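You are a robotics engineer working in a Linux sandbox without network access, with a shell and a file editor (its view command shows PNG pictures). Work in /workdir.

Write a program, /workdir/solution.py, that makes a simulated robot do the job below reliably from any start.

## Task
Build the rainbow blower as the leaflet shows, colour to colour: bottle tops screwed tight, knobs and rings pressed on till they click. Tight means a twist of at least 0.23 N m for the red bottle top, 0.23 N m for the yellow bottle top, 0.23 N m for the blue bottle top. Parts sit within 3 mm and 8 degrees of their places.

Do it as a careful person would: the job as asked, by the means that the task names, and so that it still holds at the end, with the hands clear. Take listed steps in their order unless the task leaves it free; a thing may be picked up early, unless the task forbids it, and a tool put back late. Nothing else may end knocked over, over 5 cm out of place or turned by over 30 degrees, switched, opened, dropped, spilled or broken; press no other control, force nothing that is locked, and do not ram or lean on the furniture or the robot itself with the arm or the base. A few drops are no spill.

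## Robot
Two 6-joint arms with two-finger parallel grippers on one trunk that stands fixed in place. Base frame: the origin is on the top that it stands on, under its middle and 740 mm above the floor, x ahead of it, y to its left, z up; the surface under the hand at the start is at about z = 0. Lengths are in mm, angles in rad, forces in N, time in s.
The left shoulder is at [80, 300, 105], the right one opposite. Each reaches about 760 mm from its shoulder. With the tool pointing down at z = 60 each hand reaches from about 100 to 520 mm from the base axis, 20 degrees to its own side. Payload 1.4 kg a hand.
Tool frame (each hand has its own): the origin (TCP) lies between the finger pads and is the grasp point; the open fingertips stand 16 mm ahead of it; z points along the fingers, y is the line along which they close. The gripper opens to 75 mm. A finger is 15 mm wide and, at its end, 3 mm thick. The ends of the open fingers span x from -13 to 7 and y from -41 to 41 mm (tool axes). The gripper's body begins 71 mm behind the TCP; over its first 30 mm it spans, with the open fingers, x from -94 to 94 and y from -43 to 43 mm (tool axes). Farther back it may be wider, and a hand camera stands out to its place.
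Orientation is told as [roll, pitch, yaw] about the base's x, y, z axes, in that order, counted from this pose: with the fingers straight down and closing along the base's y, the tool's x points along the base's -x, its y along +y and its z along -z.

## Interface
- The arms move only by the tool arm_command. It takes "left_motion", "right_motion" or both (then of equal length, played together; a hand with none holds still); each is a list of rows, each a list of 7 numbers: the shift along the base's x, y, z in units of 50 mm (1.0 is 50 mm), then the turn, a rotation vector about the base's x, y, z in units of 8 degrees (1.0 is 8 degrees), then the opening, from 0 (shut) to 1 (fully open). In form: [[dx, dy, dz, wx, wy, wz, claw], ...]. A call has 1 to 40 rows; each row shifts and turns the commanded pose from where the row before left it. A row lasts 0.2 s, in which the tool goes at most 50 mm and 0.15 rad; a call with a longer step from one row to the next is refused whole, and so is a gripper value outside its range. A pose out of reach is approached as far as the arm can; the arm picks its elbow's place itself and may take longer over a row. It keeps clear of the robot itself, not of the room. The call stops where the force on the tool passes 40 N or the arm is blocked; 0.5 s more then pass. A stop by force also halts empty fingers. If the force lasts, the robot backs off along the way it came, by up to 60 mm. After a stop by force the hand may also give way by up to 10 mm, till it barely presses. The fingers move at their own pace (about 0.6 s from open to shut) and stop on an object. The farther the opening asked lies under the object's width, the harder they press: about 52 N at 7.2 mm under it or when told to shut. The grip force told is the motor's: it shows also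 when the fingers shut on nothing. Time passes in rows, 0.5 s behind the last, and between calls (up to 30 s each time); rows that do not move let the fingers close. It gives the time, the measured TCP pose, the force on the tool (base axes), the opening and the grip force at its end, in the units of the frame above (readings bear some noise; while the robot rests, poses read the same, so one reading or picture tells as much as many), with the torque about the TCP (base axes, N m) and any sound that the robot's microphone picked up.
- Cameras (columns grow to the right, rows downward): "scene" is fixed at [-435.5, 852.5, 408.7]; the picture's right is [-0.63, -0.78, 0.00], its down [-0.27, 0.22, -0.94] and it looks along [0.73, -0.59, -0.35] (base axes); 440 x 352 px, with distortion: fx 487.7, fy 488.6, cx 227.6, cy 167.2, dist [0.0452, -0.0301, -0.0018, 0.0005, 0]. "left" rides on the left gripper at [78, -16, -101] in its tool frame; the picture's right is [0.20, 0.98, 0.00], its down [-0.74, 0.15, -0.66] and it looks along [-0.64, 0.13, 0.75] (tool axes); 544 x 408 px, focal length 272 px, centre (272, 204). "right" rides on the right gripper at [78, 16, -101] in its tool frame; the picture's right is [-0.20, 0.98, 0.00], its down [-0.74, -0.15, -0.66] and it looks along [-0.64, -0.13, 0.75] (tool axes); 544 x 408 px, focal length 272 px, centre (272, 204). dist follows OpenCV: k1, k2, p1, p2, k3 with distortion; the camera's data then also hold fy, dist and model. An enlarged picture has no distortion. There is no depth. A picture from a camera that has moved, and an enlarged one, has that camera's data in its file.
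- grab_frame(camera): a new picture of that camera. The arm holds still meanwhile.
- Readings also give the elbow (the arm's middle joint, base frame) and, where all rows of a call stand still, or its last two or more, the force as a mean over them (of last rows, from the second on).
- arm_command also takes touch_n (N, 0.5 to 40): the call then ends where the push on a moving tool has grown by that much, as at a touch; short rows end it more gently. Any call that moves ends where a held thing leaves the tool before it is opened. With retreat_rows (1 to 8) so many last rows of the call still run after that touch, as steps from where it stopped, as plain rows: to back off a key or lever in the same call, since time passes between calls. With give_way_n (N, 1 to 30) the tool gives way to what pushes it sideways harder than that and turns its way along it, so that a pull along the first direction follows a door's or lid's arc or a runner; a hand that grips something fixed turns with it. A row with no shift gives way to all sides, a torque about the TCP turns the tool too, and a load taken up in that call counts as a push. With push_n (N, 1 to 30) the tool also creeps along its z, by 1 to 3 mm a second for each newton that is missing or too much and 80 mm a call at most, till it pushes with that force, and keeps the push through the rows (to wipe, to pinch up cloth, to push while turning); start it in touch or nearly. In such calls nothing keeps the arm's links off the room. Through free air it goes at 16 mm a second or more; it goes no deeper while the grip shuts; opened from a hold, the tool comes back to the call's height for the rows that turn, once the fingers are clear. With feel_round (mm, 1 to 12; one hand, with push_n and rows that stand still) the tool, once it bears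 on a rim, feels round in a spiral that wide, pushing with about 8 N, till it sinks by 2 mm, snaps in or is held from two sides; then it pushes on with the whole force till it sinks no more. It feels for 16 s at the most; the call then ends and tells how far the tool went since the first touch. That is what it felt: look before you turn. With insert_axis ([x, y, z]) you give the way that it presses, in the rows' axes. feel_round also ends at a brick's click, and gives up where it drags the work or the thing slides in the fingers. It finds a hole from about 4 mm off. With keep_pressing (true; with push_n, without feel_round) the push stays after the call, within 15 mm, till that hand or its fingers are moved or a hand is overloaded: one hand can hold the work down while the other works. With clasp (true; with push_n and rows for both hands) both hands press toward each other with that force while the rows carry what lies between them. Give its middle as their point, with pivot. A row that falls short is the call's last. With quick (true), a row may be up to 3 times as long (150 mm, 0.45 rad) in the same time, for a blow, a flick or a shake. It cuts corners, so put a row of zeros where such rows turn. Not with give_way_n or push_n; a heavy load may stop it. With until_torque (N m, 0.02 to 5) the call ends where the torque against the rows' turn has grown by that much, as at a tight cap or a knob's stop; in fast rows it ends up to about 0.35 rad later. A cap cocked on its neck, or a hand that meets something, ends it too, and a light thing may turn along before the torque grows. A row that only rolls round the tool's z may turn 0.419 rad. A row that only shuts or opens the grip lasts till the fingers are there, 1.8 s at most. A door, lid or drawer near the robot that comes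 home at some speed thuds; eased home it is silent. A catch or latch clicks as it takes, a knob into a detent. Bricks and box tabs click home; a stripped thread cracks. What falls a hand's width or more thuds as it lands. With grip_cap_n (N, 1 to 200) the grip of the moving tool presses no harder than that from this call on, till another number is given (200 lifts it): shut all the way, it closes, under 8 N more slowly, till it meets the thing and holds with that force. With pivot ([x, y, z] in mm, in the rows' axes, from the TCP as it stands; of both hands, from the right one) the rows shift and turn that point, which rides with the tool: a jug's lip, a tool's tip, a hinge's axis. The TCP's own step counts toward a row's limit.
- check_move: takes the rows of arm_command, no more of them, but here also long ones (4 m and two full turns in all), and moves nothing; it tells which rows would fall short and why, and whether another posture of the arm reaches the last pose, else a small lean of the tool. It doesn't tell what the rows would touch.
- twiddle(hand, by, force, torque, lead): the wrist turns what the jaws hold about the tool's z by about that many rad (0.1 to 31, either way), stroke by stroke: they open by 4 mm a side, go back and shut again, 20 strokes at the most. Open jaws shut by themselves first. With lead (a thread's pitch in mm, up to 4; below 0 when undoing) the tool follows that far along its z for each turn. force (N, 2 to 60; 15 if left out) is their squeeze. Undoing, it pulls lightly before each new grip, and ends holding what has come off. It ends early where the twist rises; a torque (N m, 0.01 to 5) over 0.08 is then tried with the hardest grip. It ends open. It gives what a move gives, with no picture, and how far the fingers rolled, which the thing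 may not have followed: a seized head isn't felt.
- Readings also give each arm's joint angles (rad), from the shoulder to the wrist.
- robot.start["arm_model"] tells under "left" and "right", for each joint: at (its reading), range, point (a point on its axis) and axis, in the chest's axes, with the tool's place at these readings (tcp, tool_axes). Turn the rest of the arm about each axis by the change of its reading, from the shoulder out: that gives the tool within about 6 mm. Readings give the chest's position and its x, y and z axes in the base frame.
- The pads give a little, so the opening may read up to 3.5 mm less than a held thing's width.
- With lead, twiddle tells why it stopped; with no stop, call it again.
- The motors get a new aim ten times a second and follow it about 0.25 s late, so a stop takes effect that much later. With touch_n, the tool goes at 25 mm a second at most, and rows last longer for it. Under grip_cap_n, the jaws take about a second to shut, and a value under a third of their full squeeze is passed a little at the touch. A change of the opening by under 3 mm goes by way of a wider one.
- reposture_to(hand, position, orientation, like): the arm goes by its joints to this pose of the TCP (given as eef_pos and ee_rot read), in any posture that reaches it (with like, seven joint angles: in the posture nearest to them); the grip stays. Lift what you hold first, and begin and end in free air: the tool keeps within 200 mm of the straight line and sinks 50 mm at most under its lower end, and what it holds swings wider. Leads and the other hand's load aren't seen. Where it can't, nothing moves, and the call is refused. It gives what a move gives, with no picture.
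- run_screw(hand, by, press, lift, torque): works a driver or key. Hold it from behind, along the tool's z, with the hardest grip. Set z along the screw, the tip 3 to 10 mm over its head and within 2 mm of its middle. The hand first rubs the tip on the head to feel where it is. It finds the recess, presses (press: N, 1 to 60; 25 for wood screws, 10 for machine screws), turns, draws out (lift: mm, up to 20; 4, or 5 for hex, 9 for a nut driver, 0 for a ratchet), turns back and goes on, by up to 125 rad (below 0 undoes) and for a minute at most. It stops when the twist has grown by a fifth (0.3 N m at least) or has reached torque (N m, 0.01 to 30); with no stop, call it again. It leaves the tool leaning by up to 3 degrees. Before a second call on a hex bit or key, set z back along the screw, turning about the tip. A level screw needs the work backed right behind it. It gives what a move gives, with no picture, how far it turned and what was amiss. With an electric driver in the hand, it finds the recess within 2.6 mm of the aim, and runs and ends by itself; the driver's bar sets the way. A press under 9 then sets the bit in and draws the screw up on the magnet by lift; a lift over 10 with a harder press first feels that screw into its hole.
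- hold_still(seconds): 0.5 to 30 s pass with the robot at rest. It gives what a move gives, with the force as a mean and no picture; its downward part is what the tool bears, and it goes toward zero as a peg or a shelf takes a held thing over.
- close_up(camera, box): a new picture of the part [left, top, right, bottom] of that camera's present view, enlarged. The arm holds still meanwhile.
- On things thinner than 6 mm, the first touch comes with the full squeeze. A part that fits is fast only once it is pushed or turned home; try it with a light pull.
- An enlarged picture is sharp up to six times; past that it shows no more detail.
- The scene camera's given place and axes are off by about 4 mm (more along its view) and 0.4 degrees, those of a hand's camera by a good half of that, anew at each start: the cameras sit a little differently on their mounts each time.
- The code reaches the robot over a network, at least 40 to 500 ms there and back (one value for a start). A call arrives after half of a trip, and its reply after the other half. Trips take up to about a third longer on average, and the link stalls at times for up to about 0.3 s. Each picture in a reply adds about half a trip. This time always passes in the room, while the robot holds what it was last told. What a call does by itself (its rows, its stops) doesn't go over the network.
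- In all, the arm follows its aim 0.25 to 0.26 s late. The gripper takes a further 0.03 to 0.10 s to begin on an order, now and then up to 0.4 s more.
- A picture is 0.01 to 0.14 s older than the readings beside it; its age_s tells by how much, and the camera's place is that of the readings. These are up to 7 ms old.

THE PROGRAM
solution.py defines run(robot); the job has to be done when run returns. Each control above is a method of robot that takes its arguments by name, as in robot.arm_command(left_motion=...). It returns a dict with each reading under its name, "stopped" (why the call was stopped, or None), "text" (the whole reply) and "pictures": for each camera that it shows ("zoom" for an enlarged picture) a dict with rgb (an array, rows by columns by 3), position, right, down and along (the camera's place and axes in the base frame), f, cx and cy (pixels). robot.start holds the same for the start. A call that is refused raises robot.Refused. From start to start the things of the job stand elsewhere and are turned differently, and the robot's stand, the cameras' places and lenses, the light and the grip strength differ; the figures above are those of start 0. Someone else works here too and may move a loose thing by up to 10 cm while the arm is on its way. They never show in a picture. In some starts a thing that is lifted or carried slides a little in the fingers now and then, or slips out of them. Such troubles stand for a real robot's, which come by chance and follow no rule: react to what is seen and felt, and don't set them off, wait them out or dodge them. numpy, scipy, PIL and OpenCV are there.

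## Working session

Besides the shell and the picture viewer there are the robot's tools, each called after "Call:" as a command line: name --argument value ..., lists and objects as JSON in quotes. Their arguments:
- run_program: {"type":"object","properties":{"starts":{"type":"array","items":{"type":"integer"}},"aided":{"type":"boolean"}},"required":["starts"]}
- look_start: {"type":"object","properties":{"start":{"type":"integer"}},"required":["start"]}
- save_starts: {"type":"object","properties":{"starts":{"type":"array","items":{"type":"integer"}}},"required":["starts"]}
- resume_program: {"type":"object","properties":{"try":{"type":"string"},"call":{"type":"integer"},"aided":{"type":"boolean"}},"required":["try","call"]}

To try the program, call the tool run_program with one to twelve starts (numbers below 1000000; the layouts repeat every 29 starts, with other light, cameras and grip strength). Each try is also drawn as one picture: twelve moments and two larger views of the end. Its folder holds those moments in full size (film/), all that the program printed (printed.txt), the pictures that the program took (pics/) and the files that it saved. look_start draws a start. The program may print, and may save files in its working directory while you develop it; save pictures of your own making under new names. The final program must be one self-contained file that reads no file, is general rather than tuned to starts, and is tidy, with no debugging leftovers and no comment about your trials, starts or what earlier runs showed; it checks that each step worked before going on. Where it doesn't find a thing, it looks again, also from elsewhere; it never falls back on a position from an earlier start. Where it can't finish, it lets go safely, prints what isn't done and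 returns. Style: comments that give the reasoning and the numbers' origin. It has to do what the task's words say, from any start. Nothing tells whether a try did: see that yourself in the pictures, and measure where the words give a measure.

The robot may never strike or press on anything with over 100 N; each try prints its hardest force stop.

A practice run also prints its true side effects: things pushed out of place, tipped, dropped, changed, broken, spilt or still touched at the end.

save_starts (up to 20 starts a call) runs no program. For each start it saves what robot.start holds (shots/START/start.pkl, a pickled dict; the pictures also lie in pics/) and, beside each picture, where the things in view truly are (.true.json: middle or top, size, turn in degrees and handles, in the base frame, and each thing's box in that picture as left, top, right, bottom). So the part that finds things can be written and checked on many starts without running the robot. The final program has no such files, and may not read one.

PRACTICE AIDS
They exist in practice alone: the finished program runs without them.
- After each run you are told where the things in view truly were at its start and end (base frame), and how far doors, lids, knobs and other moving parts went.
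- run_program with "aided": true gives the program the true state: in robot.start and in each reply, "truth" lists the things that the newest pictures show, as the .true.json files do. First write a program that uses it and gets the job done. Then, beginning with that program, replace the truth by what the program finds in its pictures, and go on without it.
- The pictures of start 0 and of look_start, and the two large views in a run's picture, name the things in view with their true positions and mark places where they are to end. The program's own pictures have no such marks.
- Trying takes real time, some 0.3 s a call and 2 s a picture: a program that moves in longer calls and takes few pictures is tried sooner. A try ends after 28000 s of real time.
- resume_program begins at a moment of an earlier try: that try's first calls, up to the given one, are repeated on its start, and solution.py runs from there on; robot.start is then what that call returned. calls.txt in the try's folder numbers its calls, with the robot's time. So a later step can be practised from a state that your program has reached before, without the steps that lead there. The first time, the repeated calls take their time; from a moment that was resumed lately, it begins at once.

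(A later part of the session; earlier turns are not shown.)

```bash
cd /workdir; cat src/50_world.py
```

```text
# ---------------------------------------------------------------------------------------------
# The map, and the arms' reading errors
# ---------------------------------------------------------------------------------------------

# From one pose to the next a joint's play (most in the first and last) changes its error by:
JOINT_PLAY = np.array([0.17, 0.08, 0.08, 0.1, 0.1, 0.2]) * DEG
TRUNK = [(49, 0, 60), (35, 60, 110), (23, 110, 700)]       # the robot's column, as drums


class Mark:
    """Something that stood upright and still through several views: x, y, z and heading."""

    def __init__(self, thing):
        self.state = np.r_[thing.place[:2], 0., heading(thing.pose)]
        self.height_doubt = 5. if thing.kind == 'bottle' else 0.2     # it may stand in the holder

    @property
    def pose(self):
        return shift(*self.state[:3]) @ about(Z, self.state[3])


def add_sighting(view, mark, thing, fit, offset=np.eye(4)):
    """Keeps a fitted pose in the camera's frame, where later corrections don't change it."""
    turn = np.kron(np.eye(2), view.axes)
    doubt = np.linalg.inv(turn.T @ fit.certainty @ turn + np.diag([1e-4] * 3 + [1.] * 3))
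    doubt += np.diag([0.3, 0.3, 0.6, 0.1 * DEG, 0.1 * DEG, 0.1 * DEG]) ** 2     # the shapes' own error
    view.sightings.append((mark, offset, inverse(view.pose) @ thing.pose,
                           np.linalg.cholesky(np.linalg.inv(doubt)).T))


def calibrate(arms, views, tolerances=(4, 4)):
    """Finds the reading errors and the marks' places with which all sightings agree best.

    tolerances: for each round, how many mm a sighting may be off and still count half."""
    views = [view for view in views if view.sightings]
    marks = list({id(s[0]): s[0] for view in views for s in view.sightings}.values())
    size = len(ERROR_SIZE)
    first = {id(item): size * i for i, item in enumerate(arms)}
    first.update({id(mark): size * len(arms) + 4 * i for i, mark in enumerate(marks)})
    prior = 1 / np.concatenate([ERROR_SIZE] * len(arms) + [[1e3, 1e3, m.height_doubt, 10] for m in marks]) ** 2
    trials = np.vstack([np.zeros(size), np.diag(ERROR_SIZE) / 100])
    for tolerance in tolerances:
        matrix = np.diag(prior)
        vector = -prior * np.concatenate([arm.error for arm in arms] + [m.state * [0, 0, 1, 0] for m in marks])
        for view in views:
            cameras = view.arm.camera(view.read, view.arm.error + trials)
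            camera, sway = cameras[0], gap(cameras[0], cameras[1:]).T / (ERROR_SIZE / 100)
            turn = np.kron(np.eye(2), camera[:3, :3])
            slopes, misses, plays = [], [], []
            for mark, offset, local, root in view.sightings:
                seen, due = camera @ local, mark.pose @ offset
                miss, way = gap(seen, due), seen[:3, 3] - camera[:3, 3]
                whiten = root @ turn.T / np.hypot(1, norm(np.cross(miss[:3], unit(way))) / tolerance) ** 2
                lever = np.eye(6)
                lever[:3, 3:] = np.cross(way, np.eye(3))
                slope = np.zeros((6, len(prior)))
                a, m = first[id(view.arm)], first[id(mark)]
                slope[:, a:a + size] = lever @ sway
                slope[:3, m:m + 3] = -np.eye(3)
                slope[:, m + 3] = -np.r_[np.cross([0, 0, 1], due[:3, 3] - mark.state[:3]), 0, 0, 1]
                slopes.append(whiten @ slope)
                misses.append(whiten @ miss)
                plays.append(whiten @ lever @ sway[:, :6] * JOINT_PLAY)
            slope, play = np.vstack(slopes), np.vstack(plays)
            weighted = np.linalg.solve(np.eye(len(play)) + play @ play.T, slope).T
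            matrix += weighted @ slope
            vector += weighted @ np.concatenate(misses)
        step = np.linalg.solve(matrix, vector)
        for arm in arms:
            arm.set_error(arm.error + step[first[id(arm)]:][:size])
        for mark in marks:
            mark.state = mark.state + step[first[id(mark)]:][:4]


def worth(group):
    """How well (view, thing, fit) entries attest a thing: one clear sighting gives 40 to 60."""
    return sum(fit.support ** 3 * min(fit.count, 60) for _, _, fit in group)


def groups(spots, radius):
    """Sorts such entries into groups that lie together, the best attested first."""
    spots, result = list(spots), []
    while spots:
        group = max(([s for s in spots if norm((s[1].place - seed[1].place)[:2]) < radius]
                     for seed in spots), key=worth)
        spots = [s for s in spots if s not in group]
        result.append(group)
    return result


def middle_of(group):
    return np.median([thing.place for _, thing, _ in group], axis=0)


def box_through(places, radius):
    """The box pose that suits most of the fittings found, {(fitting, colour): place}, or None."""
    model = np.array([on_box(*key)[:2, 3] for key in places])
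    seen = np.array([place[:2] for place in places.values()])
    best, most = None, 2.
    for i in range(len(seen)):
        for j in range(i):
            (a, b), (c, d) = seen[i] - seen[j], model[i] - model[j]
            pose = about(Z, np.arctan2(b, a) - np.arctan2(d, c))
            pose[:2, 3] = (seen[i] + seen[j] - pose[:2, :2] @ (model[i] + model[j])) / 2
            votes = (1 / (1 + (norm(model @ pose[:2, :2].T + pose[:2, 3] - seen) / radius) ** 4)).sum()
            if votes > most:
                best, most = pose, votes
    return best


class Solid:
    """A block (three half sizes) or an upright drum (radius and half height) to keep clear of."""

    def __init__(self, pose, half):
        self.pose, self.half = pose, np.array(half, float)

    def distance(self, points):
        local = abs((points - self.pose[:3, 3]) @ self.pose[:3, :3])
        if len(self.half) == 2:
            local = np.stack([np.hypot(local[..., X], local[..., Y]), local[..., Z]], -1)
        beyond = local - self.half
        return norm(np.maximum(beyond, 0)) + np.minimum(beyond.max(-1), 0)


def drums(pose, stack):
    return [Solid(pose @ shift(z=(foot + top) / 2), (radius, (top - foot) / 2)) for radius, foot, top in stack]


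def solids_of(thing):
    if thing.kind == 'box':
        nipple = Solid(thing.pose @ shift(BOX_HALF[X] + 10, BOX_MIDDLE[Y], 16), (10, 5, 5))
        return [Solid(thing.pose @ shift(*BOX_MIDDLE), BOX_HALF), nipple] + [
            Solid(thing.pose @ on_box(fitting, colour) @ shift(z=7), (radius, 7))
            for fitting, radius in (('socket', 18.3), ('spindle', 4)) for colour in COLOURS]
    return drums(thing.pose, BODIES[thing.kind])


class World:
    """Both arms and everything on the table."""

    def __init__(self, robot):
        self.robot = robot
        self.arms = [Arm(robot, side) for side in FOOT]
        self.views = []                    # the whole pictures that serve the calibration
        self.box, self.parts, self.furniture = None, [], []
        self.sides = None                  # the table's ends in y
        self.cells = None                  # points all over the table ...
        self.unsure = None                 # ... and how likely each is to hide a missing part
        self.glimpses = Counter()          # how often a missing part has been seen too poorly

    @property
    def things(self):
        return [self.box, *self.parts] if self.box else []

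    def look(self, arm):
        return View(arm, arm.listen(self.robot.grab_frame(camera=arm.side))['pictures'][arm.side])

    def enlarge(self, view, point, across):
        """A close-up, that many mm across, around a point that the view shows."""
        size = view.size * np.clip(across * view.focal / view.depth(point) / view.size[1], 1 / 5, 0.9)
        corner = np.clip(view.project(point) - size / 2, 0, view.size - size)
        box = [int(v) for v in (*corner, *(corner + size))]
        reply = view.arm.listen(self.robot.close_up(camera=view.arm.side, box=box))
        return View(view.arm, reply['pictures']['zoom'], view)

    def recalibrate(self, tolerances=(3,)):
        calibrate(self.arms, self.views, tolerances)

    def map_parts(self, rounds):
        """Finds box and upright parts in the views, and calibrates the arms by them.

        Each round names how far heights and places may still be wrong."""
        for slack, radius in rounds:
            spots = {}
            for view in self.views:
                view.sightings = []
                for thing, fit in spot_upright(view, slack):
                    spots.setdefault((thing.kind, thing.colour), []).append((view, thing, fit))
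            found = {key: groups(entries, radius) for key, entries in spots.items()}
            pose = box_through({key: middle_of(found[key][0]) for key in found if key[0] not in KINDS},
                               radius / 2)
            if pose is None:
                raise Trouble('the air box was not seen')
            self.box, self.parts = Thing('box', None, pose), []
            self.box.mark = Mark(self.box)
            for key, candidates in found.items():
                for group in candidates[:3 if key[0] == 'valve' else 1]:
                    if key[0] in KINDS:
                        if worth(group) < 25:      # the sliver of a larger part can pass for a small one
                            break
                        part = Thing(*key, shift(*middle_of(group)))
                        part.mark = Mark(part)
                        self.parts.append(part)
                    for view, thing, fit in group:
                        if key[0] in KINDS:
                            add_sighting(view, part.mark, thing, fit)
                        else:
                            thing.pose = thing.pose @ about(Z, heading(pose) - heading(thing.pose))
                            add_sighting(view, self.box.mark, thing, fit, on_box(*key))
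            self.recalibrate(np.geomspace(radius * 0.7, 3, 4))
            for view in self.views:
                view.locate()
            for thing in self.things:
                thing.pose = thing.mark.pose

    def map_furniture(self):
        """Finds the table's sides, the leaflet and the wooden holder in a plan of the views."""
        cell = 4.
        plan = np.moveaxis(np.mgrid[-80:840:cell, -1000:1000:cell], 0, -1)

        def share(test, height):
            points = np.dstack([plan, np.full(plan.shape[:2], height)])
            seen, passed = np.zeros((2,) + plan.shape[:2])
            for view in self.views:
                pixels = view.project(points)
                shown = view.shows(pixels) & (view.depth(points) > 50) & (norm(points - view.eye) < 750)
                rgb = view.sample(pixels)
                seen += shown
                passed += shown & test(*tints(rgb), rgb[..., 0] / view.mat)
            return passed / np.maximum(seen, 1)

        def tidy(mask, width):
            return cv2.morphologyEx(np.uint8(mask), cv2.MORPH_OPEN, np.ones((width, width), np.uint8))

        mat = tidy(share(is_mat, 0.) > 0.24, 3)
        sides = plan[0, mat.sum(0) * cell > 150, Y]
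        self.sides = sides.min(), sides.max()
        self.cells = np.mgrid[20:620:30, sides.min():sides.max():30, 10:11].reshape(3, -1).T
        self.unsure = 0.1 + np.prod([1 - 0.8 * view.clearness(self.cells) for view in self.views], axis=0)
        self.furniture = [Solid(shift(400, y, 0), (900, 100, 900)) for y in (sides.min() - 100, sides.max() + 100)]
        # The leaflet's foot is where the mat gives way to paper; above it the sheet leans back.
        paper = share(lambda a, b, bright: (a > -0.1) & (a < 0.2) & (abs(b) < 0.3) & (bright > 0.9), 0.) > 0.5
        hidden = tidy(cv2.morphologyEx(np.uint8(paper), cv2.MORPH_CLOSE, np.ones((9, 9), np.uint8))
                      & (mat == 0) & (plan[..., X] > 450), 7)
        foot = np.array([plan[row, column] for column, row in enumerate(hidden.argmax(0))
                         if 0 < plan[row, column, X] < 700 and sides.min() + 50 < plan[row, column, Y] < sides.max() - 50])
        if len(foot) > 25:
            lines = [(slope, np.median(foot[:, X] - slope * foot[:, Y])) for slope in np.arange(-0.3, 0.3, 0.01)]
            on_line = [abs(foot[:, X] - slope * foot[:, Y] - x) < 6 for slope, x in lines]
            best = max(range(len(lines)), key=lambda i: on_line[i].sum())
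            (slope, x), ends = lines[best], np.percentile(foot[on_line[best], Y], [2, 98])
            self.furniture.append(Solid(shift(x + slope * ends.mean(), ends.mean()) @ about(Z, -np.arctan(slope))
                                        @ about(Y, 15 * DEG) @ shift(60, 0, 130), (62, np.ptp(ends) / 2 + 20, 155)))
        wood = share(lambda a, b, _: (a > 0.15) & (a < 0.7) & (b < -0.25) & (b > -1) & (b > -2.6 * a), 21.) > 0.55
        wood = tidy(cv2.morphologyEx(np.uint8(wood), cv2.MORPH_CLOSE, np.ones((7, 7), np.uint8)), 5)
        count, numbers = cv2.connectedComponents(wood)
        for number in range(1, count):
            (x, y), size, turn = cv2.minAreaRect(np.float32(plan[numbers == number]))
            if 120 < max(size) < 320 and min(size) < 100 and x > 0 and sides.min() < y < sides.max():
                self.furniture.append(Solid(shift(x, y, 10.5) @ about(Z, turn * DEG),
                                            (size[0] / 2 + 2, size[1] / 2 + 2, 10.5)))

    def move_box(self, pose):
        """Keeps the box flat on the table, and takes along what is on it."""
        self.box.pose = shift(*pose[:2, 3]) @ about(Z, heading(pose))
        for part in self.parts:
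            if part.seat is not None:
                part.pose = self.box.pose @ part.seat

    def others(self, view, *these):
        """All things but these, with held ones where the hand has them."""
        for arm in self.arms:
            if arm.held:
                arm.held.pose = (view.hand_pose if arm is view.arm else arm.pose) @ arm.grasp
        return [thing for thing in self.things if thing not in these]

    def sight_box(self, view, afresh=False):
        """The box's pose as this view has it, or None. What is fixed to it counts as part of it."""
        fixed = [part for part in self.parts if part.fast and part.kind in ('knob', 'bottle', 'ring')]
        box = self.box.at(self.box.pose)
        box.tubes = np.vstack([box.tubes] + [tubes_of(p.kind, p.colour, p.seat[:3, 3]) for p in fixed])
        if afresh:                         # as far as someone may have moved it, and a little more
            x, y, turn = np.mgrid[-120:121:5, -120:121:5, -30:31:3].reshape(3, -1)
            box.pose = best_cover(view, box, box.pose @ shift(x, y) @ about(Z, turn * DEG))
        guess = box.pose
        fit = Fit([view], box, self.others(view, self.box, *fixed), [5, 5, 3, 0.01, 0.01, 0.03], (10, 6, 3, 2))
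        note('box', fit.support, fit.count, gap(guess, box.pose) / [1, 1, 1, DEG, DEG, DEG])
        if fit.support < 0.45 or fit.count < 60:
            return None
        self.move_box(box.pose)
        return box.pose

    def sight(self, view, part, guesses, doubt):
        """The part's pose as a close-up has it, or None if it is near none of the guesses."""
        others = self.others(view, part)
        first = part.at(guesses[0]).paint_middle
        zoom = self.enlarge(view, (first + part.paint_middle) / 2,
                            2.2 * BULK[part.kind][0] + 40 + norm(first - part.paint_middle))
        best, support = None, 0.55
        for guess in guesses:
            seen = part.at(guess)
            fit = Fit([zoom], seen, others, doubt, (8, 4, 2, 1))
            note('sight', str(part), fit.support, fit.count, gap(part.pose, seen.pose) / [1, 1, 1, DEG, DEG, DEG])
            if fit.support > support and fit.count > 14:
                best, support = seen.pose, fit.support
            if support > 0.8:
                break
        return best

    def follow_moves(self, view):
        """Follows upright parts that someone has put elsewhere, as far as the view shows them."""
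        known, unseen = set(), []
        for part in self.others(view, self.box):
            guess, near = part.at(part.pose), view.near(part, self.things)
            loose = part.seat is None and part is not view.arm.held
            match = slide_onto(view, guess, near) if loose else Match(view, guess, near)
            if not loose or (match.score > 0.4 and norm(guess.place - part.place) < view.blur(part.place)):
                known |= {(part.colour, number) for number in match.numbers}
            else:
                unseen.append(part)
        for thing, fit in spot_upright(view, 4, known):
            alike = [part for part in unseen if (part.kind, part.colour) == (thing.kind, thing.colour)
                     and norm(part.place - thing.place) < 130]
            if alike and fit.count > 15:
                part = min(alike, key=lambda part: norm(part.place - thing.place))
                unseen.remove(part)
                if norm(part.place - thing.place) > view.blur(part.place):
                    note('moved', str(part), thing.place - part.place, fit.support, fit.count)
                    part.pose = shift(*thing.place[:2], thing.place[Z] * (thing.place[Z] > 4))

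    def missing(self):
        """Kind and colour of each part of the kit that isn't on the map."""
        kit = [(kind, WHITE if kind == 'valve' else colour) for kind in KINDS for colour in COLOURS]
        return list(Counter(kit) - Counter((part.kind, part.colour) for part in self.parts))

    def lose(self, part):
        """Takes a part off the map; it is to be looked for around its last place."""
        self.parts.remove(part)
        self.suspect(part.middle, 90)

    def suspect(self, place, radius):
        self.unsure += 5 * np.exp(-(norm(self.cells[:, :2] - place[:2]) / radius) ** 2)

    def suspect_strays(self):
        """Leads the search to where the views show a missing part's colour."""
        for colour in {colour for _, colour in self.missing()}:
            for view in self.views:
                for _, place in self.strays(view, colour):
                    self.suspect(place, 50)

    def over_box(self, point):
        return (abs(apply(inverse(self.box.pose), point) - BOX_MIDDLE)[:2] < np.add(BOX_HALF[:2], 10)).all()

    def strays(self, view, colour):
        """Pixels and likely place of each patch of a colour that isn't on the map, the largest first."""
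        tops = [part.place for part in self.parts if part.kind == 'bottle' and part.fast]
        mask = view.patches(colour) > 0
        pixels = np.argwhere(mask)[:, ::-1]
        for thing in self.others(view):
            if thing.colour in (colour, None):
                grown = thing.grown(view.blur(thing.place) / 4)
                pixels = pixels[np.isinf(grown.meet(view.eye, view.rays(pixels))[0])]
        mask[:] = False
        mask[pixels[:, 1], pixels[:, 0]] = True
        count, numbers, sizes, middles = cv2.connectedComponentsWithStats(np.uint8(mask))
        patches = []
        for number in np.argsort(-sizes[1:, 4]) + 1:
            place = view.on_level(middles[number], BOX_TOP + SEATS['pad'].rim)
            if not any(norm((place - top)[:2]) < 32 for top in tops):
                place = view.on_level(middles[number], 20.)
            area = sizes[number, 4] * (view.depth(place) / view.focal) ** 2      # in square mm
            if (sizes[number, 4] > 40 and 110 < area < 6000 and norm(place - view.eye) < 520
                    and (view.on_mat(place, 25) or self.over_box(place))):
                patches.append((np.argwhere(numbers == number)[:, ::-1], place))
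        return patches

    def levels(self, view, part, patch):
        """The heights of what a part may rest on if it shows in that patch: table, box and its seat."""
        return [0.] + [level for level in sorted({BOX_TOP, BOX_TOP + SEATS[part.kind].rest})
                       if self.over_box(view.on_level(patch.mean(0), level + part.paint_height))]

    def find_missing(self, view):
        """Examines stray patches in close-ups, and maps the missing parts among them."""
        for colour in {colour for _, colour in self.missing()}:
            for _, place in self.strays(view, colour)[:3]:
                wanted = [Thing(kind, hue, np.eye(4)) for kind, hue in self.missing() if hue == colour]
                if not wanted:
                    break
                zoom = self.enlarge(view, place, 40 + 1.5 * max(BULK[part.kind].max() for part in wanted))
                patch = min((pixels for pixels, _ in self.strays(zoom, colour)), default=None,
                            key=lambda pixels: norm(pixels.mean(0) - zoom.project(place)) / len(pixels))
                if patch is None:
                    continue
                score, pose, part = max(
                    ((*spot_anyhow(zoom, part, patch, self.others(zoom), self.levels(zoom, part, patch)), part)
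                     for part in wanted), key=lambda entry: entry[0])
                # An unlucky angle gives a poor and perhaps wrong fit, so such a place is looked at
                # again. Less is asked each time, as a part may be half hidden from everywhere.
                part.pose = pose
                if score > max(1.7 - 0.1 * self.glimpses[str(part)], 1.3):
                    self.parts.append(part)
                    del self.glimpses[str(part)]
                elif score > 1:
                    self.glimpses[str(part)] += 1
                    self.suspect(part.middle, 50)

    def solids(self, without=()):
        return drums(np.eye(4), TRUNK) + self.furniture + [
            solid for thing in self.things if thing not in without for solid in solids_of(thing)]
```

```bash
cd /workdir; sed -n 1,330p src/70_build.py
```

```text
# ---------------------------------------------------------------------------------------------
# Building
# ---------------------------------------------------------------------------------------------

# Viewpoints: swing, wrist's reach and height, lean, roll. They keep the fingertips 140 mm up, and
# vary every joint so that its error can be told from the others'.
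VIEWPOINTS = [(0, 410, 350, 20, 0), (0, 380, 335, 8, 50), (0, 290, 330, 0, 105), (-50, 290, 330, 0, 100),
              (-50, 410, 350, 18, 45), (-50, 340, 325, 0, -10), (-50, 300, 330, 0, -100),
              (-10, 280, 330, 0, -100), (-20, 380, 355, 12, -45), PARKED]
OUTER_VIEWPOINTS = [(35, 340, 325, 0, 10), (45, 260, 330, 0, 80), (80, 230, 330, 0, -105), PARKED]

PINCH = np.array([-1., 0., -12.])          # a held part's axis runs through this point of the hand
# Angles between the fingers and a part's axis. Below 0 the camera looks too nearly along that axis
# for joining, but such a grasp fetches a part out from under the arm's own shoulder.
LEANS = np.array([-28, -15, 0, 8, 15, 22, 30, 38]) * DEG
TUMBLED_LEANS = np.array([-150, -105, -90, -75, -60, 0, 15, 30, 38, 45, 55, 62, 75, 90, 105, 135, 150]) * DEG
SELF_RIGHTING = 28 * DEG                   # let go at this tilt, all but a bottle top fall back upright
# Fingertips' height above the part's foot (so that they clear its seat) and how far that may be
# off, the width between the pads, the opening on the way down and for letting go, the squeeze in N.
Grip = namedtuple('Grip', 'tips slack width opening release squeeze')
GRIPS = {'knob': Grip(5., 2., 23.5, 42., 34., 40.), 'valve': Grip(17.5, 2., 14., 36., 21., 25.),
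         'bottle': Grip(56., 2.5, 52.8, 73., 73., 40.), 'pad': Grip(4.8, 1.4, 52., 70., 68., 20.),
         'ring': Grip(6., 2., 60., 75., 74., 40.)}
HOVER = 35.
LEVEL = 3 * DEG                            # a lesser tilt may be the picture's error
# How far a guess may be off, in shift and turn: for a part on the table, one that has tumbled,
# one in the fingers, and one in its seat.
STANDING, TUMBLED = [5, 5, 2, 0.01, 0.01, 0.01], [5, 5, 4, 0.1, 0.1, 0.1]
HELD, SEATED = [3, 3, 3, 0.05, 0.05, 0.05], [1.5, 1.5, 3, 0.05, 0.05, 0.05]
# Ways in which a part can slide in the fingers, the least first: across the camera's line of
# sight (along it the fit follows by itself), and round the line between the pads.
SLIDES = [shift(*PINCH + way * np.array([0.8, 0, 0.6])) @ about(Y, turn * DEG) @ shift(*-PINCH)
          for way, turn in sorted(((way, turn) for way in (0, -4, 4, -8, 8) for turn in (0, -12, 12, -24, 24)),
                                  key=lambda slide: np.hypot(slide[0], slide[1] / 3))]
SCREW_PUSH = 13.                           # N; its friction keeps the light box from turning along
TIGHT = 0.46                               # N m: twice what is asked, as friction adds up to 0.15
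THREAD, PITCH = 720 * DEG, 3.              # a bottle top's turn from rest to home, and mm per turn


def grasp_for(kind, lean):
    """The part's pose in the hand frame, when the fingers lean that much from its axis."""
    lowest_corner = 4 * np.cos(lean) + 6 * abs(np.sin(lean))          # of the fingertip, under PINCH
    return shift(*PINCH) @ about(Y, lean) @ shift(z=-GRIPS[kind].tips - lowest_corner)


def lean_of(grasp):
    return np.arctan2(grasp[X, Z], grasp[Z, Z])


def seat_for(kind, colour, height):
    return on_box('spindle' if kind == 'knob' else 'socket', colour) @ shift(z=height)


def stood_at(pose, seat):
    """The pose moved onto the seat's origin and axis, without a turn about that axis."""
    return make_pose(with_axis(pose, seat[:3, Z])[:3, :3], seat[:3, 3])


def come_to_rest(part, pose):
    """The pose in which a part ends up when it is let go on the table."""
    return shift(*part.at(pose).middle[:2]) if tilt(pose) < 1.5 * SELF_RIGHTING else pose


def ways_to_rest(part, spots, tipped):
    """Poses for putting a part down: upright on each spot; if it is tipped, also aslant or lying."""
    angles = (SELF_RIGHTING, 90 * DEG)[part.kind == 'bottle':] if tipped else ()
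    return [shift(*spot) for spot in spots] + [part.lying(angle, towards, spot) for angle in angles
                                               for spot in spots[:3] for towards in TURNS[::6]]


# A way to take a part: what it costs, with which arm, the part's pose in the hand, the hand's pose,
# and where the part has to be put down on its way (None if it can go straight to its seat).
Move = namedtuple('Move', 'cost arm grasp hand relay', defaults=(None,) * 4)


def cheapest(moves):
    return min(moves, key=lambda move: move.cost, default=Move(np.inf))


class Builder:
    def __init__(self, robot):
        self.robot = robot
        self.world = World(robot)
        self.planner = Planner(self.world)
        self.turned = dict.fromkeys(COLOURS, 0.)       # how far each bottle top is screwed in

    # ----- Looking -----

    def visit(self, arm, stops, aside=0):
        views = []
        for swing, *rest in stops:
            arm.travel([viewpoint(arm, swing + aside, *rest)])
            views.append(self.world.look(arm))
        return views

    def survey(self):
        """Maps the table from above, and calibrates the arms on the way."""
        world = self.world
        for arm in world.arms:
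            views = [View(arm, self.robot.start['pictures'][arm.side]), *self.visit(arm, VIEWPOINTS)]
            find_mount(arm, views)
            note('mount', arm.side, arm.mount[:3, 3] - arm.told_mount[:3, 3])
            for view in views:
                view.locate()
            world.views += views
        rough = ((40, 60), (12, 20))
        try:
            world.map_parts(rough)
        except Trouble:
            for arm in world.arms:
                world.views += self.visit(arm, VIEWPOINTS, aside=15)
            world.map_parts(rough)
        world.map_furniture()
        for arm, side in zip(world.arms, world.sides[::-1]):
            if abs(side) > 640:            # the outer viewpoints need that much table
                world.views += self.visit(arm, OUTER_VIEWPOINTS)
        world.map_parts(((6, 12),))
        world.map_furniture()
        world.suspect_strays()
        note('map', len(world.parts), [f'{p} {p.place.round()}' for p in world.parts])

    def peek(self, arms, points, weights):
        """A view from where one of the arms sees these points best; None if there is little to see."""
        gain, joints, arm = max(((*self.planner.lookout(arm, points, weights), arm) for arm in arms),
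                                key=lambda lookout: lookout[0])
        note('peek', arm.side, gain, joints)
        if gain < 1.5:
            return None
        self.go(arm, arm.pose_at(joints))
        view = self.world.look(arm)
        self.planner.peeked.append(view.eye)
        return view

    def search(self):
        """Looks over the table for missing parts, the likeliest places first."""
        world = self.world
        for _ in range(14):
            view = world.missing() and self.peek(world.arms, world.cells, world.unsure)
            if not view:
                break
            world.unsure *= 1 - 0.8 * view.clearness(world.cells)
            world.sight_box(view)
            world.follow_moves(view)
            world.find_missing(view)

    def box_in(self, view):
        """The box's pose in a view. If it isn't there, it is looked for from above."""
        pose = self.world.sight_box(view)
        if pose is not None:
            return pose
        self.rise(view.arm, 50)
        around = apply(self.world.box.pose, np.mgrid[-150:151:50, -110:71:45, 32:33].reshape(3, -1).T)
        weights = np.ones(len(around))
        for _ in range(3):
            view = self.peek([view.arm], around, weights)
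            if view is None or self.world.sight_box(view, afresh=True) is not None:
                break
            weights *= 1 - 0.7 * view.clearness(around)
        raise Trouble('the air box was not where it had been')

    def check_grasp(self, arm, view):
        """Measures how the part lies in the fingers; it may have slid."""
        guesses = [view.hand_pose @ slide @ arm.grasp for slide in SLIDES]
        seen = self.world.sight(view, arm.held, guesses, HELD)
        if seen is not None:
            arm.grasp = inverse(arm.pose) @ seen
        return seen is not None

    # ----- Choosing -----

    def puts(self, arm, part, grasp, goal, joining):
        """Rates the hand poses that have the part at the goal."""
        seat = SEATS[part.kind]
        lift = seat.clear - seat.rest + 20 if joining else HOVER
        if joining and part.kind == 'bottle':
            return self.planner.strokes(arm, goal, grasp, (part,), lift)
        hands, cost = self.planner.stances(arm, goal, grasp, GRIPS[part.kind].release, (part,), lift)
        if joining and part.kind != 'valve':       # pushed by slanting fingers, it tips and slides off
            cost += 60 * max(0, lean_of(grasp) - 15 * DEG) ** 2
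        return hands, cost

    def takes(self, part):
        """Each arm's best way to take the part with each lean."""
        moves = []
        for arm in self.world.arms:
            for lean in LEANS if is_upright(part) else TUMBLED_LEANS:
                grasp = grasp_for(part.kind, lean)
                hands, cost = self.planner.stances(arm, part.pose, grasp, GRIPS[part.kind].opening, (part,), HOVER)
                cost += 6 * (np.arccos(hands[:, Z, Z].clip(-1, 1)) - 12 * DEG) ** 2
                cost += 6 * self.planner.hiding(arm, part, hands)
                moves.append(Move(cost.min(), arm, grasp, hands[cost.argmin()]))
        return [move for move in moves if np.isfinite(move.cost)]

    def bring(self, part, takes, goal, joining):
        """The take with which the part gets to the goal most cheaply."""
        return cheapest(take._replace(cost=take.cost + self.puts(take.arm, part, take.grasp, goal, joining)[1].min())
                        for take in takes if not joining or 0 <= lean_of(take.grasp) < 47 * DEG)

    def way(self, part, seat, relays):
        """The first move of a good way to the seat, with the part put down that often at most.

        It is put down upright, for the other arm or a better grasp; one that has tumbled may also
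        be laid down pointing another way, from which the wrist can stand it up."""
        takes, there = self.takes(part), part.pose
        best = self.bring(part, takes, seat, True)
        if not relays or not takes:
            return best
        spots = self.planner.spots(part, (seat[:3, 3] + [330, 0, 0]) * [0.5, 0.2, 0], 5)
        for rest in ways_to_rest(part, spots, tilt(there) > 60 * DEG):
            move = self.bring(part, takes, rest, False)
            if move.cost < best.cost:
                part.pose = come_to_rest(part, rest)
                cost = move.cost + 2 + self.way(part, seat, relays - 1).cost
                part.pose = there
                best = cheapest([best, move._replace(cost=cost, relay=rest)])
            if best.relay is not None and best.cost < 6 + 9 * relays:
                break
        return best

    def choose(self, kind, colour):
        """Which part to take for that place, and how."""
        parts = [part for part in self.world.parts
                 if part.kind == kind and part.seat is None and part.colour in (colour, WHITE)]
        if not parts:
            self.world.unsure += 0.3       # so that the next search goes over everything again
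            raise Trouble('it has not been found')
        seat = self.world.box.pose @ seat_for(kind, colour, SEATS[kind].rest)
        for relays in range(3):
            moves = {part: self.way(part, seat, relays) for part in parts}
            part = min(parts, key=lambda part: moves[part].cost)
            if moves[part].cost < 13 + 17 * relays:       # an easy take and put cost about 5
                break
        move = moves[part]
        if not np.isfinite(move.cost):
            self.world.lose(part)          # a new look may put it right, or show that it isn't there
            raise Trouble('neither arm can get it to its place')
        note('choose', move.cost, move.arm.side, round(tilt(move.grasp) / DEG), part.place, None if move.relay is None else move.relay[:3, 2:].T)
        return part, move

    # ----- Moving parts about -----

    def go(self, arm, pose):
        self.park(self.planner.other(arm))
        arm.travel(self.planner.route(arm, arm.joints_at(pose)))

    def park(self, arm):
        goal = viewpoint(arm, *PARKED)
        if abs(arm.read - goal).max() > 0.1:
            arm.travel(self.planner.route(arm, goal))

    def rise(self, arm, height):
        """Up by that much, or as far as the arm gets."""
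        arm.unload()
        poses = np.array([shift(z=lift) @ arm.pose if arm.held else backed_off(arm.pose, lift)
                          for lift in np.linspace(0, height, 8)[1:]])
        within = joint_room(arm.joints_at(poses)) > 0.01
        if within[0] and height > 1:
            arm.glide(poses[np.cumprod(within).sum() - 1], speed=90, rest=0)

    def abandon(self, arm, part, why):
        """Has a part looked for anew. It may still stand between the fingers, so they rise first."""
        self.world.lose(part)
        self.rise(arm, HOVER + 15)
        raise Trouble(why)

    def grip(self, part, move):
        """Closes the fingers on a part; False if it has been moved and needs a new plan."""
        world, arm, grip, planned = self.world, move.arm, GRIPS[part.kind], part.pose
        arm.claw = grip.opening / FULL_OPENING
        self.go(arm, backed_off(move.hand, HOVER))
        for lift, *within in ((9, 3., 3.), (0, 1.4, grip.slack)):
            view = world.look(arm)
            if part.seat is not None:
                self.box_in(view)
            elif lift:
                world.follow_moves(view)
            if norm(part.place - planned[:3, 3]) > 12:
                self.rise(arm, HOVER * (not lift))
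                return False
            guesses = guesses_near(view, part, view.near(part, world.things))
            seen = world.sight(view, part, guesses, STANDING if tilt(part.pose) < LEVEL else TUMBLED)
            if seen is None:
                self.abandon(arm, part, f'the {part} is not where it was')
            change = gap(planned, seen)
            if part.seat is None:          # the map keeps its height, which the arm reads less well
                part.pose = shift(*seen[:2, 3], part.place[Z]) if tilt(seen) < LEVEL else seen
            if norm(change[:3]) > 15 or norm(change[3:]) > 10 * DEG:
                self.rise(arm, HOVER * (not lift))
                return False
            arm.settle(backed_off(seen @ inverse(planned) @ move.hand, lift), PINCH, *within)
        arm.grasp = inverse(arm.pose) @ seen
        arm.set_fingers(0, grip_cap_n=grip.squeeze)
        note('gripped', arm.opening, arm.grasp[:3, 3] - move.grasp[:3, 3])
        if abs(arm.opening - grip.width + 1) > 3.5:        # the pads give by about 1 mm
            width = arm.opening
            arm.set_fingers(grip.opening)
            self.abandon(arm, part, f'the fingers closed to {width:.0f} mm, not on the {part}')
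        arm.held = part
        arm.grasp = shift(y=-arm.grasp[Y, 3]) @ arm.grasp        # the pads have centred it
        return True

    def carry(self, arm, goal, joining):
        """Brings the held part to hover over the goal."""
        part, seat = arm.held, SEATS[arm.held.kind]
        hands, cost = self.puts(arm, part, arm.grasp, goal, joining)
        if not np.isfinite(cost.min()):
            raise Trouble(f'the {arm.side} arm can not bring the {part} there')
        self.go(arm, shift(z=seat.clear - seat.rest + 18 if joining else 25) @ hands[cost.argmin()])

    def lower(self, arm, seat, push, rim=np.inf):
        """Lowers the held part till it snaps or the hand feels that force.

        The soft arm drags a part sideways that stands on a rim; above that height this ends it too."""
        for _ in range(20):
            place = arm.held_over(seat)
            note('lower', place, arm.force, arm.clicked)
            if arm.clicked or arm.force[Z] > push or place[Z] < -6 or arm.short:
                break
            if place[Z] > rim and norm(place[:2]) > 3:
                break
            arm.glide(shift(z=-4) @ arm.pose, speed=15, rest=2)

    def let_go(self, arm):
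        """Takes the push off, opens the fingers and lifts them clear."""
        part = arm.held
        arm.unload()
        part.pose, arm.held = arm.pose @ arm.grasp, None
        arm.set_fingers(GRIPS[part.kind].release)
        self.rise(arm, HOVER)
```

```bash
cd /workdir; sed -n 331,640p src/70_build.py
```

```text
    def set_down(self, arm, rest):
        """Puts the held part on the table in that pose."""
        part = arm.held
        self.carry(arm, rest, False)
        view = self.world.look(arm)
        if part.kind != 'bottle' or not -85 * DEG < lean_of(arm.grasp) < -8 * DEG:
            self.check_grasp(arm, view)    # seen end-on, a bottle top's band is too thin to fit
        self.world.follow_moves(view)
        aim = stood_at(arm.pose @ arm.grasp, shift(z=6) @ rest) @ inverse(arm.grasp)
        if self.planner.room(arm, arm.joints_at(aim)[None], arm.opening, loaded=True)[0] < -3:
            raise Trouble(f'there is no room for the {part} there')
        arm.settle(aim, arm.grasp[:3, 3], 4, 3)
        self.lower(arm, shift(*rest[:3, 3]), max(arm.force[Z], 0) + 3)
        self.let_go(arm)
        part.pose = come_to_rest(part, shift(*(part.place - rest[:3, 3])[:2]) @ rest)

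    def free_hands(self):
        """After a trouble: finds out what the hands still hold, puts that down and lifts them."""
        for arm in self.world.arms:
            part = arm.held
            arm.relax()
            arm.clicked = False
            if part:
                arm.set_fingers(0)
                part.pose = arm.pose @ arm.grasp
                if arm.opening < GRIPS[part.kind].width - 6:
                    note('dropped', str(part), part.place, arm.opening)
                    arm.held = None
                    self.world.lose(part)
                elif part.seat is not None:
                    self.let_go(arm)
                else:
                    self.rise(arm, 30 * (part.lowest < 130))
                    self.put_aside(arm)
            if arm.claw == 0:
                arm.set_fingers(GRIPS[part.kind].release if part else FULL_OPENING)
            if self.planner.room(arm, arm.read[None], arm.opening)[0] < 10:
                self.rise(arm, HOVER)

    def put_aside(self, arm):
        """Sets the held part down nearby: upright if the arm can, else as it is held."""
        part = arm.held
        for rest in ways_to_rest(part, self.planner.spots(part, part.place, 8), True):
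            if self.puts(arm, part, arm.grasp, rest, False)[1].min() < 12:
                return self.set_down(arm, rest)
        raise Trouble(f'there is nowhere to put the {part}')

    # ----- Joining -----

    def line_up(self, arm, colour, height, within):
        """Measures part and seat in one picture, and brings the part that high over the seat.

        Gives the seat's pose, or None if either has moved so far that a new stance is needed."""
        part, view = arm.held, self.world.look(arm)
        if not self.check_grasp(arm, view):
            raise Trouble(f'the {part} has slid far in the fingers')
        seat = self.box_in(view) @ seat_for(part.kind, colour, 0)
        off = inverse(seat) @ arm.pose @ arm.grasp
        note('off', off[:3, 3], tilt(off) / DEG)
        aim = stood_at(arm.pose @ arm.grasp, seat @ shift(z=height)) @ inverse(arm.grasp)
        down = arm.joints_at(shift(z=SEATS[part.kind].rest - height) @ aim)[None]
        if (norm(off[:2, 3]) > 20 or tilt(off) > 8 * DEG or joint_room(down)[0] < 0.01
                or self.planner.room(arm, down, arm.opening)[0] < -4):
            return None
        arm.settle(aim, arm.grasp[:3, 3], within, 2.5)
        return seat

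    def join(self, arm, colour):
        """Puts the held part into its seat."""
        part, levels = arm.held, SEATS[arm.held.kind]
        inside = levels.inside
        for again in range(4):
            self.carry(arm, self.world.box.pose @ seat_for(part.kind, colour, levels.rest), True)
            seat = self.line_up(arm, colour, levels.clear + 6, 1.5)
            seat = seat if seat is None else self.line_up(arm, colour, levels.rim + 3, 0.7)
            if seat is not None:
                if not again:
                    self.lower(arm, seat, np.clip(arm.force[Z], 0, 2) + min(levels.push, 6.), inside)
                place = arm.held_over(seat)
                if place[Z] > inside and norm(place[:2]) < 3.6 and not arm.clicked:
                    # It is a millimetre or two off; the spiral finds a hole from 4 mm.
                    arm.play([], rest=2, push_n=8, feel_round=3 + (again > 1), insert_axis=[0, 0, -1])
                    place = arm.held_over(seat)
                    note('felt', place, arm.force, arm.clicked)
                if (place[Z] < inside and norm(place[:2]) < 8) or arm.clicked:
                    part.seat = seat_for(part.kind, colour, levels.rest)
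                    if part.kind == 'bottle':
                        self.turned[colour] = 0.
                    return
            self.rise(arm, BOX_TOP + levels.clear + 18 - (arm.pose @ arm.grasp)[Z, 3])
        raise Trouble(f'the {part} does not go into its seat')

    def drive_home(self, arm, regripped):
        """Presses or screws on the held part in its seat, lets go, and checks it."""
        part, levels = arm.held, SEATS[arm.held.kind]
        if part.kind == 'bottle':
            home = self.screw(arm)
        else:
            self.lower(arm, self.world.box.pose @ part.seat, levels.push)
            # A catch takes at about 5 N. If a part that was seen sitting level in its seat bears
            # the full push in silence, its catch has taken before.
            home = part.kind not in CLICKING or (regripped and not arm.clicked and arm.force[Z] > levels.push)
        self.let_go(arm)
        self.world.move_box(self.world.box.pose)
        home, arm.clicked = home or arm.clicked, False
        if home:
            self.confirm(arm, part)
        elif part.kind in CLICKING:
            raise Trouble(f'the {part} has not clicked, or has come loose again')

    def confirm(self, arm, part):
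        """Looks whether a part that has been let go sits in its place."""
        view = self.world.look(arm)
        part.seat[Z, 3] = BOX_TOP + SEATS[part.kind].home
        seat = self.box_in(view) @ part.seat
        seen = self.world.sight(view, part, [seat @ shift(z=height) for height in (0, 5, 10)], SEATED)
        if seen is None:
            self.abandon(arm, part, f'the {part} is not seen in its place')
        off = inverse(seat) @ seen
        note('confirm', off[:3, 3], tilt(off) / DEG)
        if norm(off[:3, 3]) > 3 or tilt(off) > 6 * DEG:
            part.seat, part.pose = None, seen
            raise Trouble(f'the {part} sits {norm(off[:3, 3]):.0f} mm and {tilt(off) / DEG:.0f} degrees off')
        part.fast = True

    def screw(self, arm):
        """One clockwise stroke on the held bottle top, as far as the wrist gets; True if it is tight."""
        part, turned, tight, careful = arm.held, self.turned, False, False
        colour = part.colour
        # Well past the thread's end without a twist, the box may be turning along: press harder,
        # and look again after a short stroke.
        push = SCREW_PUSH + 8 * (turned[colour] > THREAD + 30 * DEG)
        end = max(THREAD + 35 * DEG, turned[colour] + 20 * DEG)
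        arm.press(np.clip(push - arm.force[Z], 0, push))
        for _ in range(40):
            # Once seated, the twist grows by about 0.06 N m a degree, so the last steps are short.
            careful = careful or turned[colour] > THREAD - 55 * DEG
            step = np.interp(arm.torque[Z], [0.15, 0.22, 0.35], [6, 3, 1.5]) * DEG if careful else 30 * DEG
            # The hand can't know the thread's axis exactly, so it gives way to side loads (the arm
            # has about 3 N/mm and 60 N m/rad there), and keeps up its push.
            ease = np.r_[0.25 * arm.force[:2], np.clip(0.7 * (arm.force[Z] - push), -3, 3),
                         0.012 * arm.torque[:2], 0]
            poses = [nudge(arm.pose @ arm.grasp @ about(Z, -step * share) @ inverse(arm.grasp), ease * share)
                     for share in np.linspace(0, 1, 4 if careful else 6)[1:]]
            path = arm.joints_at(np.array(poses))
            free = joint_room(path) > 0.04
            free[free] = self.planner.room(arm, path[free], FULL_OPENING, (part,)) > 2 if free.any() else []
            path = path[np.cumprod(free) > 0]
            if not len(path) or turned[colour] > end:
                break
            before = arm.pose
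            stopped = arm.follow(path, rest=3) if careful else arm.follow(path, rest=2, until_torque=0.4)
            turned[colour] -= gap(before, arm.pose)[5]
            note('turn', round(turned[colour] / DEG), (arm.pose @ arm.grasp)[:3, 3] - self.world.box.pose[:3] @ part.seat[:, 3], arm.force, arm.torque, stopped)
            tight = arm.torque[Z] > TIGHT
            if tight or arm.short or not free.all():
                break
            if stopped:                    # side loads can set that off too; only the twist at rest counts
                careful = True
                arm.press(push)
        levels = SEATS['bottle']
        part.seat[Z, 3] = BOX_TOP + max(levels.home, levels.rest - PITCH * turned[colour] / (2 * np.pi))
        if tight and turned[colour] < THREAD - 120 * DEG:
            raise Trouble(f'the {part} binds after {turned[colour] / DEG:.0f} degrees')
        if tight:
            print(f'The {part} is tight: {arm.torque[Z]:.2f} N m after {turned[colour] / DEG:.0f} degrees.')
        return tight

    def regrip(self, part):
        """The best way to take a part in its seat: for a bottle top, that with the longest stroke."""
        moves = []
        for arm in self.world.arms:
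            away = norm(arm.pose[:3, 3] - part.place) > 200
            for lean in LEANS[3:-1]:
                grasp = grasp_for(part.kind, lean)
                hands, cost = self.puts(arm, part, grasp, part.pose, True)
                moves.append(Move(cost.min() + 6 * (lean - 15 * DEG) ** 2 + 0.7 * away, arm, grasp,
                                  hands[cost.argmin()]))
        move = cheapest(moves)
        if not np.isfinite(move.cost):
            raise Trouble(f'neither arm can get at the {part}')
        note('regrip', move.cost, move.arm.side, round(tilt(move.grasp) / DEG))
        return move

    # ----- The job -----

    def seated(self, kind, colour):
        """The part that is in that place, fast or not, or None."""
        levels, place = SEATS[kind], seat_for(kind, colour, 0)
        for part in self.world.parts:
            if part.kind == kind and part.colour in (colour, WHITE):
                off = inverse(place) @ (inverse(self.world.box.pose) @ part.pose if part.seat is None else part.seat)
                # A pad that lies aslant has its edge on the rim, and has to be put in anew.
                if (norm(off[:2, 3]) < 5 and off[Z, 3] < levels.inside
                        and tilt(off) < (4 if kind == 'pad' else 8) * DEG):
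                    part.seat = place @ shift(z=max(off[Z, 3], levels.home))
                    return part
        return None

    def is_done(self, kind, colour):
        part = self.seated(kind, colour)
        return part is not None and part.fast

    def advance(self, kind, colour):
        """One more move towards having that part fast in that colour's place."""
        part = self.seated(kind, colour)
        part, move = (part, self.regrip(part)) if part else self.choose(kind, colour)
        if not self.grip(part, move):
            return
        regripped = self.seated(kind, colour) is part
        if not regripped:
            self.rise(move.arm, 25)
            if move.relay is not None:
                return self.set_down(move.arm, move.relay)
            self.join(move.arm, colour)
        self.drive_home(move.arm, regripped)

    def fit(self, kind, colour):
        """Works at one part till it is fast, or four things have gone wrong."""
        note('STEP', kind, COLOUR_NAMES[colour])
        self.planner.shunned, troubles = [], 0
        for _ in range(16):                # a bottle top takes up to eight strokes
            if self.is_done(kind, colour) or troubles == 4:
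                break
            try:
                if troubles:
                    self.free_hands()
                self.search()
                self.advance(kind, colour)
            except SETBACKS as trouble:
                print(f'TROUBLE {COLOUR_NAMES[colour]} {kind}: {trouble}')
                self.planner.shunned += self.planner.latest
                troubles += 1

    def withdraw(self):
        """Leaves both hands empty and clear of everything."""
        for _ in range(3):
            try:
                self.free_hands()
                for arm in self.world.arms:
                    self.park(arm)
                return
            except SETBACKS as trouble:
                print(f'TROUBLE Withdrawing: {trouble}')
        for arm in self.world.arms:
            if arm.held:                   # no planned way is left: straight down, by feel
                with suppress(*SETBACKS):
                    self.lower(arm, np.eye(4), max(arm.force[Z], 0) + 4)
                with suppress(*SETBACKS):
                    self.let_go(arm)

    def undone(self):
        """Kind and colour of every place that is still to be done, in the leaflet's order."""
        for arm in self.world.arms:
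            if arm.popped:                 # the sound doesn't tell which catch it was: press each again
                arm.popped = False
                for part in self.world.parts:
                    part.fast &= part.kind not in CLICKING
        return [(kind, colour) for kind in KINDS for colour in COLOURS if not self.is_done(kind, colour)]

    def build(self):
        """Goes through the leaflet's steps; a step that can't be finished is the last."""
        self.survey()
        with suppress(*SETBACKS):          # each step searches again for what is still missing
            self.search()
        failures = Counter()
        for _ in range(40):
            undone = self.undone()
            if not undone:
                break
            # Within a step the part nearest to the box goes first, as the others would hem it in.
            # What fails gets a second turn after them.
            block = solids_of(self.world.box)[0]
            away = {(part.kind, part.colour): block.distance(part.middle) for part in self.world.parts}
            job = min((job for job in undone if job[0] == undone[0][0]),
                      key=lambda job: (failures[job], away.get(job, 0)))
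            if failures[job] == 2:
                break
            self.fit(*job)
            if not self.is_done(*job):
                failures[job] += 1
                self.withdraw()


def run(robot):
    builder = Builder(robot)
    try:
        builder.build()
    except SETBACKS as trouble:
        print(f'TROUBLE Stopped: {trouble}')
    builder.withdraw()
    undone = [f'{COLOUR_NAMES[colour]} {kind}' for kind, colour in builder.undone()]
    print('Not done: ' + ', '.join(undone) if undone else 'The blower is built.')
```

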